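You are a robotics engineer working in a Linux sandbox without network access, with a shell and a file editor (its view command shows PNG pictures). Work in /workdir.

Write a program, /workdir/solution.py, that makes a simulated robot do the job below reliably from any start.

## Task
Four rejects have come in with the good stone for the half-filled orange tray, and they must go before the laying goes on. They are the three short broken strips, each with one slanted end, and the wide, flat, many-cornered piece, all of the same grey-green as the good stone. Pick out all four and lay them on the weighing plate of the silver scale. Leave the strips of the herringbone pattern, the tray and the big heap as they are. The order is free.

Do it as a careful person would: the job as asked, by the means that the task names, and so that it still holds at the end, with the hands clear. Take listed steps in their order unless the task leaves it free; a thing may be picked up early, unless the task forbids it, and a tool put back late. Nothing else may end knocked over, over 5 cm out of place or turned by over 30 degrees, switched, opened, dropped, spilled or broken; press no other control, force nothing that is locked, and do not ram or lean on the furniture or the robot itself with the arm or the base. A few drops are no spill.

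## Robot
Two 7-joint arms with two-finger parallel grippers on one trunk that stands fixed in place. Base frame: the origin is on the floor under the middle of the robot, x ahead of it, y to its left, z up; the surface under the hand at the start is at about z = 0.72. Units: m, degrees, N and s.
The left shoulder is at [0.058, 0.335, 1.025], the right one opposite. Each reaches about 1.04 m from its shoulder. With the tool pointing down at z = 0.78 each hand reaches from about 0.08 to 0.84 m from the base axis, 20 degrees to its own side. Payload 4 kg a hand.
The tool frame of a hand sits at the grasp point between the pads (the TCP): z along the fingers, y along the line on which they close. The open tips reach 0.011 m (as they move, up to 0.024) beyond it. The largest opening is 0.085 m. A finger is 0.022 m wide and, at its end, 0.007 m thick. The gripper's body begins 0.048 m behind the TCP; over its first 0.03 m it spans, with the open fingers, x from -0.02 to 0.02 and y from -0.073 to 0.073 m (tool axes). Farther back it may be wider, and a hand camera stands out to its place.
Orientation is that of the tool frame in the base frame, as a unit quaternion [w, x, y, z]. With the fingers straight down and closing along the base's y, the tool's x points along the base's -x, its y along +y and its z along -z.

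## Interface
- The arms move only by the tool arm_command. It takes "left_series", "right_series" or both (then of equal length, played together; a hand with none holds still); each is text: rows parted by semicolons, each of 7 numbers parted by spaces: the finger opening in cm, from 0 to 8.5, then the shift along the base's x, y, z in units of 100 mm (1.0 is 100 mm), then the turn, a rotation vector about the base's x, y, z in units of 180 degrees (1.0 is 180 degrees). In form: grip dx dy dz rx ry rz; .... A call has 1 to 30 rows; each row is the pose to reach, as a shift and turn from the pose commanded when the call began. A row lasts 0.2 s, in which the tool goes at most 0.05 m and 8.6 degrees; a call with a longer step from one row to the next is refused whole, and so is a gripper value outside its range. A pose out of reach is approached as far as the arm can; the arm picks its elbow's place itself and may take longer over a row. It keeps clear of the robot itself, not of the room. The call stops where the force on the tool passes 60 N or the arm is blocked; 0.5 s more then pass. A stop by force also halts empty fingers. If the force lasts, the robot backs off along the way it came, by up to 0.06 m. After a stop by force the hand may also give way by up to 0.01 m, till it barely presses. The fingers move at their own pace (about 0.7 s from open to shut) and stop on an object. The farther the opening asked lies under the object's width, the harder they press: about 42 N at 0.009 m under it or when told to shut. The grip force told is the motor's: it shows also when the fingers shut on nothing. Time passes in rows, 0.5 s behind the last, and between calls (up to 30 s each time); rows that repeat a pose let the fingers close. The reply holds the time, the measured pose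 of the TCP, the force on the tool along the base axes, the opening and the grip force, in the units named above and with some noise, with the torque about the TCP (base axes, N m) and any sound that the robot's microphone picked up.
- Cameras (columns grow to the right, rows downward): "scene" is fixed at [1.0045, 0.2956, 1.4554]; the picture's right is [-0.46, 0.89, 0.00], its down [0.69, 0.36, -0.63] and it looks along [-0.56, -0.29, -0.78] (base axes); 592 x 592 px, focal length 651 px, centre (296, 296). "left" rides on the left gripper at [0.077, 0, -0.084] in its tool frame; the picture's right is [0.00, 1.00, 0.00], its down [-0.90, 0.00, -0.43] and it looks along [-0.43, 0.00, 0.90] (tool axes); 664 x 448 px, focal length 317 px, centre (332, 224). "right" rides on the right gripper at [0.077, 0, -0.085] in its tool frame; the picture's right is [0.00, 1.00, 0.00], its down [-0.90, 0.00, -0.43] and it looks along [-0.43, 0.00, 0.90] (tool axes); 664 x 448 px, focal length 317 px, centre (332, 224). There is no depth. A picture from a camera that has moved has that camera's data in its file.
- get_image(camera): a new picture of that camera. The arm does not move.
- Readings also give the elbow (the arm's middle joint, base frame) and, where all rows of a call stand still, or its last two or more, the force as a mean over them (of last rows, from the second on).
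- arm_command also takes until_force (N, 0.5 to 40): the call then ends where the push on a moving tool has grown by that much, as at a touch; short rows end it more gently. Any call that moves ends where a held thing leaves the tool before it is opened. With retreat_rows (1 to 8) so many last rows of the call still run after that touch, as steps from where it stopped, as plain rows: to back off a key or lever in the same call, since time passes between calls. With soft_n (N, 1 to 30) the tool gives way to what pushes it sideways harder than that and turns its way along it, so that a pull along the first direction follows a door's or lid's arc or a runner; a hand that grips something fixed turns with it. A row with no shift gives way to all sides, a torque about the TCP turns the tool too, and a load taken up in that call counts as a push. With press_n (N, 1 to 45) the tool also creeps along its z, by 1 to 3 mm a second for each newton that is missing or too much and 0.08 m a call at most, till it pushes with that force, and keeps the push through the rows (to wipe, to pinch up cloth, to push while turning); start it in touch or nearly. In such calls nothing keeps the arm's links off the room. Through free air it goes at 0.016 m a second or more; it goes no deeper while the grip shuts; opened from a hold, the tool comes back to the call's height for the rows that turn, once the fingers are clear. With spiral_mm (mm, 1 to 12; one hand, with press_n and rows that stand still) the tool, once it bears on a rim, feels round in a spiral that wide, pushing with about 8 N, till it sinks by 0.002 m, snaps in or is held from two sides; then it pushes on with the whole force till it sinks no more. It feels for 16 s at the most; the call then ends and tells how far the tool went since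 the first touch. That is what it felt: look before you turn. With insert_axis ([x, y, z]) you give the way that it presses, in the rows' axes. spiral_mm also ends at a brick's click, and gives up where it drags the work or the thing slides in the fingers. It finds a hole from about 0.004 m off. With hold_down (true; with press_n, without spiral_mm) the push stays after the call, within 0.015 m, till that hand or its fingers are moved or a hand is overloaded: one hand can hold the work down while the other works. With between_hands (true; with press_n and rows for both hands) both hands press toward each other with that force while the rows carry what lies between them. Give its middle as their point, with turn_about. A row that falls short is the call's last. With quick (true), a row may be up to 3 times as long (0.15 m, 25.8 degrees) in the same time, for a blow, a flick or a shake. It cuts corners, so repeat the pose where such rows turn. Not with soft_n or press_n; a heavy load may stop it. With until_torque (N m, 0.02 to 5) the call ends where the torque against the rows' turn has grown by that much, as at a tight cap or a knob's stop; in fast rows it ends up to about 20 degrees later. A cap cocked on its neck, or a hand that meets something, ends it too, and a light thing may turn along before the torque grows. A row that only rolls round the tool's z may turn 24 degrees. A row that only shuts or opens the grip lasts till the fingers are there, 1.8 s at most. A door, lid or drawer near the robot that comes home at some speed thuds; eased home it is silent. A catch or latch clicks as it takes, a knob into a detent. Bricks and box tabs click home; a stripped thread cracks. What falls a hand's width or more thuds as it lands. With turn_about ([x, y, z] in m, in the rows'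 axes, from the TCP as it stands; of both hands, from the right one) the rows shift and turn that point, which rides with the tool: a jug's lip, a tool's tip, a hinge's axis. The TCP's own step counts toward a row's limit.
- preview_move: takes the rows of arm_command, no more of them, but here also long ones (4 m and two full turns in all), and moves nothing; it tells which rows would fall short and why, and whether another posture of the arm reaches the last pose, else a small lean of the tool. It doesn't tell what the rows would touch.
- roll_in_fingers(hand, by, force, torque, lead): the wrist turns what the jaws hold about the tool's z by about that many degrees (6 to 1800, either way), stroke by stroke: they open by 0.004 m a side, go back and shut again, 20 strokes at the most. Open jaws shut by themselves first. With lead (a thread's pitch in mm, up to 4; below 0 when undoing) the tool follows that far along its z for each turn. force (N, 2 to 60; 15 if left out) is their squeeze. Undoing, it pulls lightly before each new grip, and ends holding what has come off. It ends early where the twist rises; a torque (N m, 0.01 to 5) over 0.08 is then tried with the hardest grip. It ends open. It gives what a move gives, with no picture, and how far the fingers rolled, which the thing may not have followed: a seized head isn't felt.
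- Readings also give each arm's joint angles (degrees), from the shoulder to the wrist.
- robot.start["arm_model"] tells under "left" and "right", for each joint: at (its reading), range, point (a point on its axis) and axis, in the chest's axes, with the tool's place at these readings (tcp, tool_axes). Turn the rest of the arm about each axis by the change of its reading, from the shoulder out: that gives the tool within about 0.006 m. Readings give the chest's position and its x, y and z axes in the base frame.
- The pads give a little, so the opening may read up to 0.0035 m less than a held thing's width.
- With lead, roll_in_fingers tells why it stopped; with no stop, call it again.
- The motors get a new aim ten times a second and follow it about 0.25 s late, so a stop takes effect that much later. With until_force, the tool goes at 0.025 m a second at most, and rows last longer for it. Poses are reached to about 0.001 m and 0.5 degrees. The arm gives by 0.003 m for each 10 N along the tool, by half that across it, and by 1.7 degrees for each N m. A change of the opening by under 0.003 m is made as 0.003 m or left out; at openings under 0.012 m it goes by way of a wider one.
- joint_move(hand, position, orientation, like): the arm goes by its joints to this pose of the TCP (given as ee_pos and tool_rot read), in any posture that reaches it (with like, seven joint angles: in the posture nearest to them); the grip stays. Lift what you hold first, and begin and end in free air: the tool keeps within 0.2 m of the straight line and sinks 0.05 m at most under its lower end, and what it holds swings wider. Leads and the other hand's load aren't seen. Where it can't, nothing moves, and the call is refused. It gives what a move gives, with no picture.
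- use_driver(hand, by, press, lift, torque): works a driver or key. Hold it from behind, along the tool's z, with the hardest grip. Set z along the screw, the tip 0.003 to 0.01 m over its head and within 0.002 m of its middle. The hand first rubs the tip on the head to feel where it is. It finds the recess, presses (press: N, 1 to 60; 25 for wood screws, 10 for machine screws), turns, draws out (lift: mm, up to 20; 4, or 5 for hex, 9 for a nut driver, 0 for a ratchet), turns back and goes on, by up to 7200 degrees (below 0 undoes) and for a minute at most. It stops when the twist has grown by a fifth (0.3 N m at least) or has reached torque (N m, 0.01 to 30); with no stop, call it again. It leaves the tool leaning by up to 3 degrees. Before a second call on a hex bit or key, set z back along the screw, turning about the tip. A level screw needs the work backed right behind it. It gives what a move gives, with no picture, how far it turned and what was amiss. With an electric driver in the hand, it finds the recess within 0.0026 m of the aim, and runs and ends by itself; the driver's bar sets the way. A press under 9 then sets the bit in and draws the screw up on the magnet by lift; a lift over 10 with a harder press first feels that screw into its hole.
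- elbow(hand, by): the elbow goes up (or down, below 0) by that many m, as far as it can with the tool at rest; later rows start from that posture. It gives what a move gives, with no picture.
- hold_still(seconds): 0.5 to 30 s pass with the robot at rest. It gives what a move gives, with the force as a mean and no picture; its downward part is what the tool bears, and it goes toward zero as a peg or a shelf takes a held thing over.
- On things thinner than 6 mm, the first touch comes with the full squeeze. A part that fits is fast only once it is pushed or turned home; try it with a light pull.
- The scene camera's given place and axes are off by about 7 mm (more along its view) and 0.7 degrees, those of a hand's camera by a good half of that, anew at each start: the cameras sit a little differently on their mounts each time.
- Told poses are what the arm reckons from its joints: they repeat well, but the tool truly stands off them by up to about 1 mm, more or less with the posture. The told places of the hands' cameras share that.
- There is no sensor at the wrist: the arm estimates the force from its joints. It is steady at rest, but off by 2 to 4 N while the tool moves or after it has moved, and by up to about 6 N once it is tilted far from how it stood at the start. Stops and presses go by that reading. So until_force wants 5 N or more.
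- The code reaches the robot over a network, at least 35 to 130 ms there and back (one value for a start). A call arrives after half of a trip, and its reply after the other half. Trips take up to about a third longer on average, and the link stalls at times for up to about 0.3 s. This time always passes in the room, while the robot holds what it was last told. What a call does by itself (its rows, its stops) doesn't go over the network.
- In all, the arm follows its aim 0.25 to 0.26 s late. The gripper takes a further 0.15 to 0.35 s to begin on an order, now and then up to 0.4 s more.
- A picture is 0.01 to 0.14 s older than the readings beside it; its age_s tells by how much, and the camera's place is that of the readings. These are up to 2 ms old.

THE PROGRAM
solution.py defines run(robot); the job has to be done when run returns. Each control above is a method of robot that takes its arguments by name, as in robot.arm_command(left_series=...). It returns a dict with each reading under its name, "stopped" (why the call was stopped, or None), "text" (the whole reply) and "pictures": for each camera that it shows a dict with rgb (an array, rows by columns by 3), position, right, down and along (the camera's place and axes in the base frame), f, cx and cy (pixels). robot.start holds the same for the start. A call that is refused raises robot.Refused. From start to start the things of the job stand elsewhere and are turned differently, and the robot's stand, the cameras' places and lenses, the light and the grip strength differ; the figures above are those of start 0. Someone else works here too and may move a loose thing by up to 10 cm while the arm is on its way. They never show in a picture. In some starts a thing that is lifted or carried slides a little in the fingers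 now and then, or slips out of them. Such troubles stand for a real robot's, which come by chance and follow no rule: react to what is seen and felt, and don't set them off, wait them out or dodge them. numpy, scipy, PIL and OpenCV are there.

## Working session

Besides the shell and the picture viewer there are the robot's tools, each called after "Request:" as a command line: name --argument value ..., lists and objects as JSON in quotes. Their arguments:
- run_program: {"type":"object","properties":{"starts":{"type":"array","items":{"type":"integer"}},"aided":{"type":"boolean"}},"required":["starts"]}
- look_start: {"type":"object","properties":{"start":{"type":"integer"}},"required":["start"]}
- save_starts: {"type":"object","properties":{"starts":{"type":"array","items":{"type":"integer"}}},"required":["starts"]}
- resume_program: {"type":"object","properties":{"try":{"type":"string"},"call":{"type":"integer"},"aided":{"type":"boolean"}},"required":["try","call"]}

Start 0 reads:
clock: 0.0
left_ee_pos: [0.569, 0.2639, 0.9711]
left_tool_rot: [0.0, 0.0, 1.0, 0.0]
left_force: [0.0, 0.0, 0.0]
left_moment: [0.0, 0.0, 0.0]
left_finger_gap: 0.0851
left_gripper_force: 0.0
left_joint angles: [-17.6, 38.4, -45.7, 77.4, 27.4, 75.4, 151.4]
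left_elbow: [0.304, 0.4151, 1.357]
right_ee_pos: [0.5186, -0.1618, 1.0124]
right_tool_rot: [0.0, 0.0, 1.0, -0.001]
right_force: [0.0, 0.0, 0.0]
right_moment: [0.0, 0.0, 0.0]
right_finger_gap: 0.0851
right_gripper_force: 0.0
right_joint angles: [-3.1, 31.3, -39.3, 77.8, 19.7, 77.8, 143.8]
right_elbow: [0.2741, -0.348, 1.387]
chest position: [0.0001, 0.0002, 1.0248]
chest axes: [[1.0, -0.0002, 0.0], [0.0002, 1.0, 0.0], [0.0, 0.0, 1.0]]
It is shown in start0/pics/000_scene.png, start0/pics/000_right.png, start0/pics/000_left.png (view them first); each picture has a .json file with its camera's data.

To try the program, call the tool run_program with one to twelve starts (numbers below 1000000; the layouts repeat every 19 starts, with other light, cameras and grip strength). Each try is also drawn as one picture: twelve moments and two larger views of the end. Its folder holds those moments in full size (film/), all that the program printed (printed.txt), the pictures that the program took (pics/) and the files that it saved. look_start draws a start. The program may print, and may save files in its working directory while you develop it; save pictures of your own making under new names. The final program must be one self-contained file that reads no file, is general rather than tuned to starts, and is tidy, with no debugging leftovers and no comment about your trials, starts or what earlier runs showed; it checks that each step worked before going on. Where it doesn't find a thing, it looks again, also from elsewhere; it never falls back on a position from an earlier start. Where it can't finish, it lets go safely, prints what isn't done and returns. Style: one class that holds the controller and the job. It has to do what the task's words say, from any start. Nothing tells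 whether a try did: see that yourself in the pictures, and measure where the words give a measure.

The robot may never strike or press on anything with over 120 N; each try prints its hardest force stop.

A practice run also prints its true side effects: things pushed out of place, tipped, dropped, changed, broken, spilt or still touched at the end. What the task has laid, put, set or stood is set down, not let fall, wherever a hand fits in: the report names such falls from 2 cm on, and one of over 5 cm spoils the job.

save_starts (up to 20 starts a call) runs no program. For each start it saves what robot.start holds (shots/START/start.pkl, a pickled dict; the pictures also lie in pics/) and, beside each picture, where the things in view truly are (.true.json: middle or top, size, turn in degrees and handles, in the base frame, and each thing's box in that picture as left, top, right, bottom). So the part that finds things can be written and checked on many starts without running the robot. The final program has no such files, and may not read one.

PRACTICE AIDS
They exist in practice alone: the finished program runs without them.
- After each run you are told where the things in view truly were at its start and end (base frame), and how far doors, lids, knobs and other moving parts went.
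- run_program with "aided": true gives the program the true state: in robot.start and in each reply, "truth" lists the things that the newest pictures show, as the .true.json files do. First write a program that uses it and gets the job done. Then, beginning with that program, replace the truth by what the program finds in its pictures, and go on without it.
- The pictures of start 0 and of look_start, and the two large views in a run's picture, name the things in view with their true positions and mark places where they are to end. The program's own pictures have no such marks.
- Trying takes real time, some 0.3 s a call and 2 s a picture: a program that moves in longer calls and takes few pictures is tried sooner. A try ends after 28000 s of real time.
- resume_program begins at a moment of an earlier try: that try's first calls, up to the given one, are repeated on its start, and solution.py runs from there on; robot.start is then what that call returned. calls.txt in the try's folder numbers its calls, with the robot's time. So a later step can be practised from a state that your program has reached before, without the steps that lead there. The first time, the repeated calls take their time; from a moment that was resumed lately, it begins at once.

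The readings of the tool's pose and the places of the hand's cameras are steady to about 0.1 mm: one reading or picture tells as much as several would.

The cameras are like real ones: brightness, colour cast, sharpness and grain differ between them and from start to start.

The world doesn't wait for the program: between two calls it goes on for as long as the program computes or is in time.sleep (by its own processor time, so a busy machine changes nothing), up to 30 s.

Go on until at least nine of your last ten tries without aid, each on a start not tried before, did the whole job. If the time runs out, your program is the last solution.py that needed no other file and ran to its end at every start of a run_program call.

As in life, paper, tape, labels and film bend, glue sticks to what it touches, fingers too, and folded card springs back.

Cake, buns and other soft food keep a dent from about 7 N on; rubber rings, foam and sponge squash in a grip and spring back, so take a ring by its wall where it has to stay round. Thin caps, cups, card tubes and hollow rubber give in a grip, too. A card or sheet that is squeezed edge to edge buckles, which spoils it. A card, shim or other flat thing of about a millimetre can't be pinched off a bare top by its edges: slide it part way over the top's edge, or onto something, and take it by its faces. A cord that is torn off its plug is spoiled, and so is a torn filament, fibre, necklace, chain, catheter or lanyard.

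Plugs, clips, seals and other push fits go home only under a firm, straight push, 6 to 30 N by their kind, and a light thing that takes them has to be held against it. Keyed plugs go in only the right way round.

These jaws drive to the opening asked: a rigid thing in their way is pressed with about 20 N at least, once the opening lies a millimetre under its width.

```bash
cd /workdir; ls -laR . | head -50; cat start0/pics/*.json; nproc; free -g; python3 -c "import cv2,scipy,numpy,sys;print(cv2.__version__,scipy.__version__,numpy.__version__,sys.version)"
```

```text
.:
total 16
drwxr-xr-x  4 agent agent 4096 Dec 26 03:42 .
drwxr-xr-x 22 root  root  4096 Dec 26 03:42 ..
drwxr-xr-x  2 agent agent 4096 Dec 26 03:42 pics
drwxr-xr-x  3 agent agent 4096 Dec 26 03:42 start0

./pics:
total 8
drwxr-xr-x 2 agent agent 4096 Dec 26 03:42 .
drwxr-xr-x 4 agent agent 4096 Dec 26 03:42 ..

./start0:
total 12
drwxr-xr-x 3 agent agent 4096 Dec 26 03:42 .
drwxr-xr-x 4 agent agent 4096 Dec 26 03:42 ..
drwxr-xr-x 2 agent agent 4096 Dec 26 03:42 pics

./start0/pics:
total 1296
drwxr-xr-x 2 agent agent   4096 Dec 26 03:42 .
drwxr-xr-x 3 agent agent   4096 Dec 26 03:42 ..
-rw-r--r-- 1 agent agent    195 Jan  1  1970 000_left.json
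-rw-r--r-- 1 agent agent 406947 Jan  1  1970 000_left.png
-rw-r--r-- 1 agent agent    198 Jan  1  1970 000_right.json
-rw-r--r-- 1 agent agent 390438 Jan  1  1970 000_right.png
-rw-r--r-- 1 agent agent    197 Jan  1  1970 000_scene.json
-rw-r--r-- 1 agent agent 503151 Jan  1  1970 000_scene.png
{"position": [0.493, 0.2639, 1.0551], "right": [-0.0011, 1.0, -0.0003], "down": [0.9023, 0.0011, 0.4311], "along": [0.4311, 0.0001, -0.9023], "f": 317.1, "cx": 332.0, "cy": 224.0, "age_s": 0.026}{"position": [0.4424, -0.1619, 1.0962], "right": [-0.0003, 1.0, -0.0017], "down": [0.9025, 0.0009, 0.4305], "along": [0.4305, -0.0014, -0.9025], "f": 317.1, "cx": 332.0, "cy": 224.0, "age_s": 0.045}{"position": [1.0045, 0.2956, 1.4554], "right": [-0.4599, 0.888, 0.0], "down": [0.6885, 0.3566, -0.6315], "along": [-0.5607, -0.2904, -0.7754], "f": 651.4, "cx": 296.0, "cy": 296.0, "age_s": 0.045}2
               total        used        free      shared  buff/cache   available
Mem:               3           0           3           0           0           3
Swap:              0           0           0
4.12.0 1.16.1 2.3.5 3.13.15 (main, Aug  5 2026, 12:25:43) [GCC 15.3.0]
```

View /workdir/start0/pics/000_scene.png

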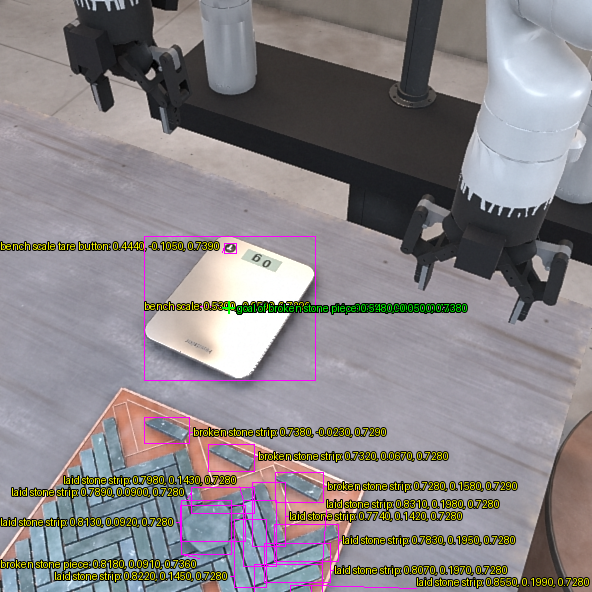

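View /workdir/start0/pics/000_right.png

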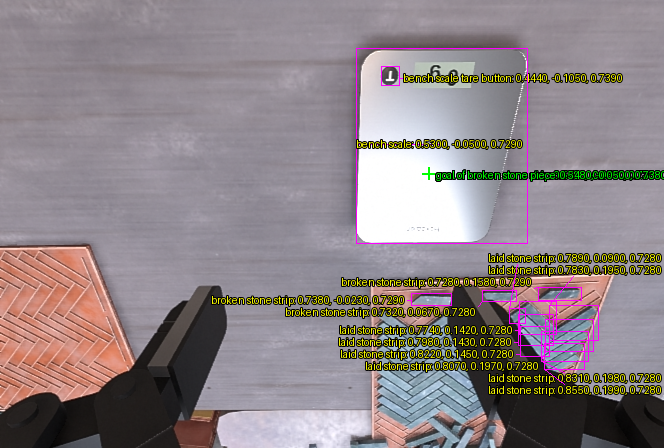

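View /workdir/start0/pics/000_left.png

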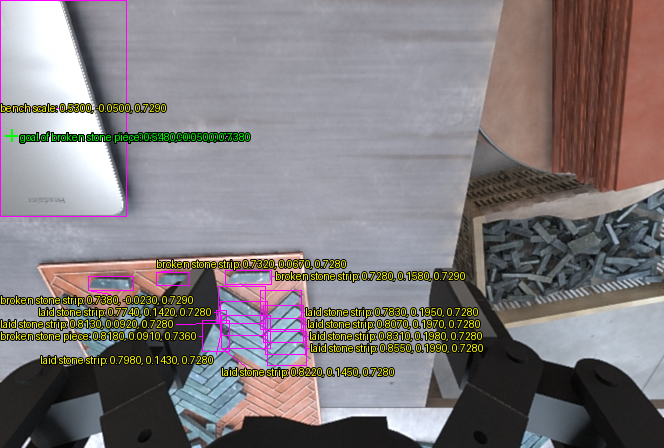

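Request:
save_starts --starts '[0,1,2,3,4,5,6,7,8,9,10,11,12,13,14,15,16,17,18]'

```text
shots/0: start.pkl, pics/000_scene.true.json, pics/000_right.true.json, pics/000_left.true.json
shots/1: start.pkl, pics/000_scene.true.json, pics/000_right.true.json, pics/000_left.true.json
shots/2: start.pkl, pics/000_scene.true.json, pics/000_right.true.json, pics/000_left.true.json
shots/3: start.pkl, pics/000_scene.true.json, pics/000_right.true.json, pics/000_left.true.json
shots/4: start.pkl, pics/000_scene.true.json, pics/000_right.true.json, pics/000_left.true.json
shots/5: start.pkl, pics/000_scene.true.json, pics/000_right.true.json, pics/000_left.true.json
shots/6: start.pkl, pics/000_scene.true.json, pics/000_right.true.json, pics/000_left.true.json
shots/7: start.pkl, pics/000_scene.true.json, pics/000_right.true.json, pics/000_left.true.json
shots/8: start.pkl, pics/000_scene.true.json, pics/000_right.true.json, pics/000_left.true.json
shots/9: start.pkl, pics/000_scene.true.json, pics/000_right.true.json, pics/000_left.true.json
shots/10: start.pkl, pics/000_scene.true.json, pics/000_right.true.json, pics/000_left.true.json
shots/11: start.pkl, pics/000_scene.true.json, pics/000_right.true.json, pics/000_left.true.json
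shots/12: start.pkl, pics/000_scene.true.json, pics/000_right.true.json, pics/000_left.true.json
shots/13: start.pkl, pics/000_scene.true.json, pics/000_right.true.json, pics/000_left.true.json
shots/14: start.pkl, pics/000_scene.true.json, pics/000_right.true.json, pics/000_left.true.json
shots/15: start.pkl, pics/000_scene.true.json, pics/000_right.true.json, pics/000_left.true.json
shots/16: start.pkl, pics/000_scene.true.json, pics/000_right.true.json, pics/000_left.true.json
shots/17: start.pkl, pics/000_scene.true.json, pics/000_right.true.json, pics/000_left.true.json
shots/18: start.pkl, pics/000_scene.true.json, pics/000_right.true.json, pics/000_left.true.json
```

```bash
cd /workdir; ls -R shots/0; cat shots/0/pics/000_scene.true.json; echo; python3 -c "
import pickle
s=pickle.load(open('shots/0/start.pkl','rb'))
for k,v in s.items():
    if k=='pictures':
        for c,p in v.items(): print(c,{a:(b if a!='rgb' else b.shape) for a,b in p.items()})
    else: print(k,repr(v))
"
```

```text
shots/0:
pics
start.pkl

shots/0/pics:
000_left.json
000_left.png
000_left.true.json
000_right.json
000_right.png
000_right.true.json
000_scene.json
000_scene.png
000_scene.true.json
{"time_s": 0.0, "things": [{"name": "broken stone strip", "centre": [0.728, 0.158, 0.729], "size": [0.057, 0.014, 0.008], "yaw": -90.0, "tilt": 3, "foot_top_z": [0.724, 0.735], "box": [275, 472, 323, 502]}, {"name": "bench scale pan", "top": [0.548, -0.05, 0.738], "size": [0.146, 0.14], "yaw": -90.0}, {"name": "broken stone strip", "centre": [0.732, 0.067, 0.728], "size": [0.057, 0.014, 0.008], "yaw": -90.0, "tilt": 0, "foot_top_z": [0.724, 0.732], "box": [208, 444, 254, 471]}, {"name": "broken stone strip", "centre": [0.738, -0.023, 0.729], "size": [0.057, 0.014, 0.008], "yaw": -90.0, "tilt": 5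, "foot_top_z": [0.723, 0.735], "box": [144, 417, 189, 443]}, {"name": "broken stone piece", "centre": [0.818, 0.091, 0.736], "size": [0.059, 0.06, 0.008], "yaw": -90.0, "tilt": 0, "foot_top_z": [0.732, 0.74], "box": [181, 500, 231, 554]}, {"name": "bench scale tare button", "centre": [0.444, -0.105, 0.739], "handles": [[0.444, -0.105, 0.741]], "moves": "slides", "axis": [0.0, 0.0, -1.0], "now": -0.0, "shut_open": [0.0, 0.002], "box": [224, 243, 236, 253]}, {"name": "bench scale", "centre": [0.53, -0.05, 0.729], "size": [0.17, 0.22, 0.018], "yaw": -90.0, "tilt": 0, "foot_top_z": [0.72, 0.738], "box": [144, 236, 315, 380]}, {"name": "laid stone strip", "centre": [0.783, 0.195, 0.728], "size": [0.072, 0.014, 0.008], "yaw": -42.0, "tilt": 0, "foot_top_z": [0.724, 0.732], "box": [274, 524, 338, 561]}, {"name": "laid stone strip", "centre": [0.774, 0.142, 0.728], "size": [0.072, 0.014, 0.008], "yaw": 48.0, "tilt": 0, "foot_top_z": [0.724, 0.732], "box": [252, 482, 285, 546]}, {"name": "laid stone strip", "centre": [0.807, 0.197, 0.728], "size": [0.072, 0.014, 0.008], "yaw": -42.0, "tilt": 0, "foot_top_z": [0.724, 0.732], "box": [264, 543, 330, 582]}, {"name": "laid stone strip", "centre": [0.798, 0.143, 0.728], "size": [0.072, 0.014, 0.008], "yaw": 48.0, "tilt": 0, "foot_top_z": [0.724, 0.732], "box": [243, 500, 276, 566]}, {"name": "laid stone strip", "centre": [0.831, 0.198, 0.728], "size": [0.072, 0.014, 0.008], "yaw": -42.0, "tilt": 0, "foot_top_z": [0.724, 0.732], "box": [254, 564, 322, 592]}, {"name": "laid stone strip", "centre": [0.822, 0.145, 0.728], "size": [0.072, 0.014, 0.008], "yaw": 48.0, "tilt": 0, "foot_top_z": [0.724, 0.732], "box": [234, 519, 266, 587]}, {"name": "laid stone strip", "centre": [0.789, 0.09, 0.728], "size": [0.072, 0.014, 0.008], "yaw": -42.0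, "tilt": 0, "foot_top_z": [0.724, 0.732], "box": [191, 487, 254, 513]}, {"name": "laid stone strip", "centre": [0.855, 0.199, 0.728], "size": [0.072, 0.014, 0.008], "yaw": -42.0, "tilt": 0, "foot_top_z": [0.724, 0.732], "box": [290, 585, 311, 592]}, {"name": "laid stone strip", "centre": [0.813, 0.092, 0.728], "size": [0.072, 0.014, 0.008], "yaw": -42.0, "tilt": 0, "foot_top_z": [0.724, 0.732], "box": [180, 505, 245, 541]}]}
stopped None
text 'clock: 0.0\nleft_ee_pos: [0.569, 0.2639, 0.9711]\nleft_tool_rot: [0.0, 0.0, 1.0, 0.0]\nleft_force: [0.0, 0.0, 0.0]\nleft_moment: [0.0, 0.0, 0.0]\nleft_finger_gap: 0.0851\nleft_gripper_force: 0.0\nleft_joint angles: [-17.6, 38.4, -45.7, 77.4, 27.4, 75.4, 151.4]\nleft_elbow: [0.304, 0.4151, 1.357]\nright_ee_pos: [0.5186, -0.1618, 1.0124]\nright_tool_rot: [0.0, 0.0, 1.0, -0.001]\nright_force: [0.0, 0.0, 0.0]\nright_moment: [0.0, 0.0, 0.0]\nright_finger_gap: 0.0851\nright_gripper_force: 0.0\nright_joint angles: [-3.1, 31.3, -39.3, 77.8, 19.7, 77.8, 143.8]\nright_elbow: [0.2741, -0.348, 1.387]\nchest position: [0.0001, 0.0002, 1.0248]\nchest axes: [[1.0, -0.0002, 0.0], [0.0002, 1.0, 0.0], [0.0, 0.0, 1.0]]'
clock 0.0
left_ee_pos [0.569, 0.2639, 0.9711]
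left_tool_rot [0.0, 0.0, 1.0, 0.0]
left_force [0.0, 0.0, 0.0]
left_moment [0.0, 0.0, 0.0]
left_finger_gap 0.0851
left_gripper_force 0.0
left_joint angles [-17.6, 38.4, -45.7, 77.4, 27.4, 75.4, 151.4]
left_elbow [0.304, 0.4151, 1.357]
right_ee_pos [0.5186, -0.1618, 1.0124]
right_tool_rot [0.0, 0.0, 1.0, -0.001]
right_force [0.0, 0.0, 0.0]
right_moment [0.0, 0.0, 0.0]
right_finger_gap 0.0851
right_gripper_force 0.0
right_joint angles [-3.1, 31.3, -39.3, 77.8, 19.7, 77.8, 143.8]
right_elbow [0.2741, -0.348, 1.387]
chest position [0.0001, 0.0002, 1.0248]
chest axes [[1.0, -0.0002, 0.0], [0.0002, 1.0, 0.0], [0.0, 0.0, 1.0]]
scene {'position': array([1.0045, 0.2956, 1.4554]), 'right': array([-0.4599,  0.888 ,  0.    ]), 'down': array([ 0.6885,  0.3566, -0.6315]), 'along': array([-0.5607, -0.2904, -0.7754]), 'f': 651.4, 'cx': 296.0, 'cy': 296.0, 'age_s': 0.045, 'rgb': (592, 592, 3)}
right {'position': array([ 0.4424, -0.1619,  1.0962]), 'right': array([-3.0e-04,  1.0e+00, -1.7e-03]), 'down': array([9.025e-01, 9.000e-04, 4.305e-01]), 'along': array([ 0.4305, -0.0014, -0.9025]), 'f': 317.1, 'cx': 332.0, 'cy': 224.0, 'age_s': 0.045, 'rgb': (448, 664, 3)}
left {'position': array([0.493 , 0.2639, 1.0551]), 'right': array([-1.1e-03,  1.0e+00, -3.0e-04]), 'down': array([0.9023, 0.0011, 0.4311]), 'along': array([ 4.311e-01,  1.000e-04, -9.023e-01]), 'f': 317.1, 'cx': 332.0, 'cy': 224.0, 'age_s': 0.026, 'rgb': (448, 664, 3)}
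arm_model {'left': {'at': [-17.59, 38.43, -45.66, 77.36, 27.39, 75.36, 151.39], 'range': [[-175.0, 175.0], [-126.0, 126.0], [-175.0, 175.0], [2.0, 145.0], [-175.0, 175.0], [-117.0, 117.0], [-175.0, 175.0]], 'point': [[0.06, 0.33, -0.1284], [0.0584, 0.3351, 0.0], [0.1811, 0.3807, 0.1648], [0.3037, 0.4149, 0.3324], [0.4788, 0.3131, 0.2826], [0.5687, 0.2639, 0.2559], [0.5687, 0.2639, 0.0884]], 'axis': [[0.0, 0.0, -1.0], [-0.3021, 0.9533, 0.0], [0.5926, 0.1878, 0.7833], [0.3229, 0.8355, -0.4446], [0.8498, -0.4627, -0.2524], [0.4784, 0.8782, 0.0006], [0.0006, 0.0004, -1.0]], 'slides': [False, False, False, False, False, False, False], 'tcp': [0.5688, 0.2639, -0.0536], 'tool_axes': [[-1.0, -0.0006, -0.0006], [-0.0006, 1.0, 0.0004], [0.0006, 0.0004, -1.0]]}, 'right': {'at': [-3.07, 31.27, -39.28, 77.8, 19.71, 77.8, 143.78], 'range': [[-175.0, 175.0], [-126.0, 126.0], [-175.0, 175.0], [2.0, 145.0], [-175.0, 175.0], [-117.0, 117.0], [-175.0, 175.0]], 'point': [[0.06, -0.33, -0.1284], [0.0597, -0.3354, 0.0], [0.1684, -0.3476, 0.1798], [0.2743, -0.3483, 0.3617], [0.4354, -0.2229, 0.3196], [0.5189, -0.1616, 0.2971], [0.5187, -0.1616, 0.1297]], 'axis': [[0.0, 0.0, 1.0], [0.0536, 0.9986, 0.0], [-0.5183, 0.0278, -0.8547], [-0.4988, 0.802, 0.3286], [-0.7884, -0.5774, 0.2122], [-0.591, 0.8067, -0.001], [0.0001, 0.0013, 1.0]], 'slides': [False, False, False, False, False, False, False], 'tcp': [0.5187, -0.1618, -0.0124], 'tool_axes': [[-1.0, -0.0002, 0.0001], [-0.0002, 1.0, -0.0013], [-0.0001, -0.0013, -1.0]]}}
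```

```bash
cd /workdir; mkdir -p view; python3 -c "
from PIL import Image
for k in range(0,19,6):
    ims=[Image.open(f'shots/{i}/pics/000_scene.png') for i in range(k,min(k+6,19))]
    W=Image.new('RGB',(592*3,592*2))
    for j,im in enumerate(ims): W.paste(im,(592*(j%3),592*(j//3)))
    W.save(f'view/scenes{k}.png'); print([im.size for im in ims])
"
```

```text
[(592, 592), (592, 592), (592, 592), (592, 592), (592, 592), (592, 592)]
[(592, 592), (592, 592), (592, 592), (592, 592), (592, 592), (592, 592)]
[(592, 592), (592, 592), (592, 592), (592, 592), (592, 592), (592, 592)]
[(592, 592)]
```

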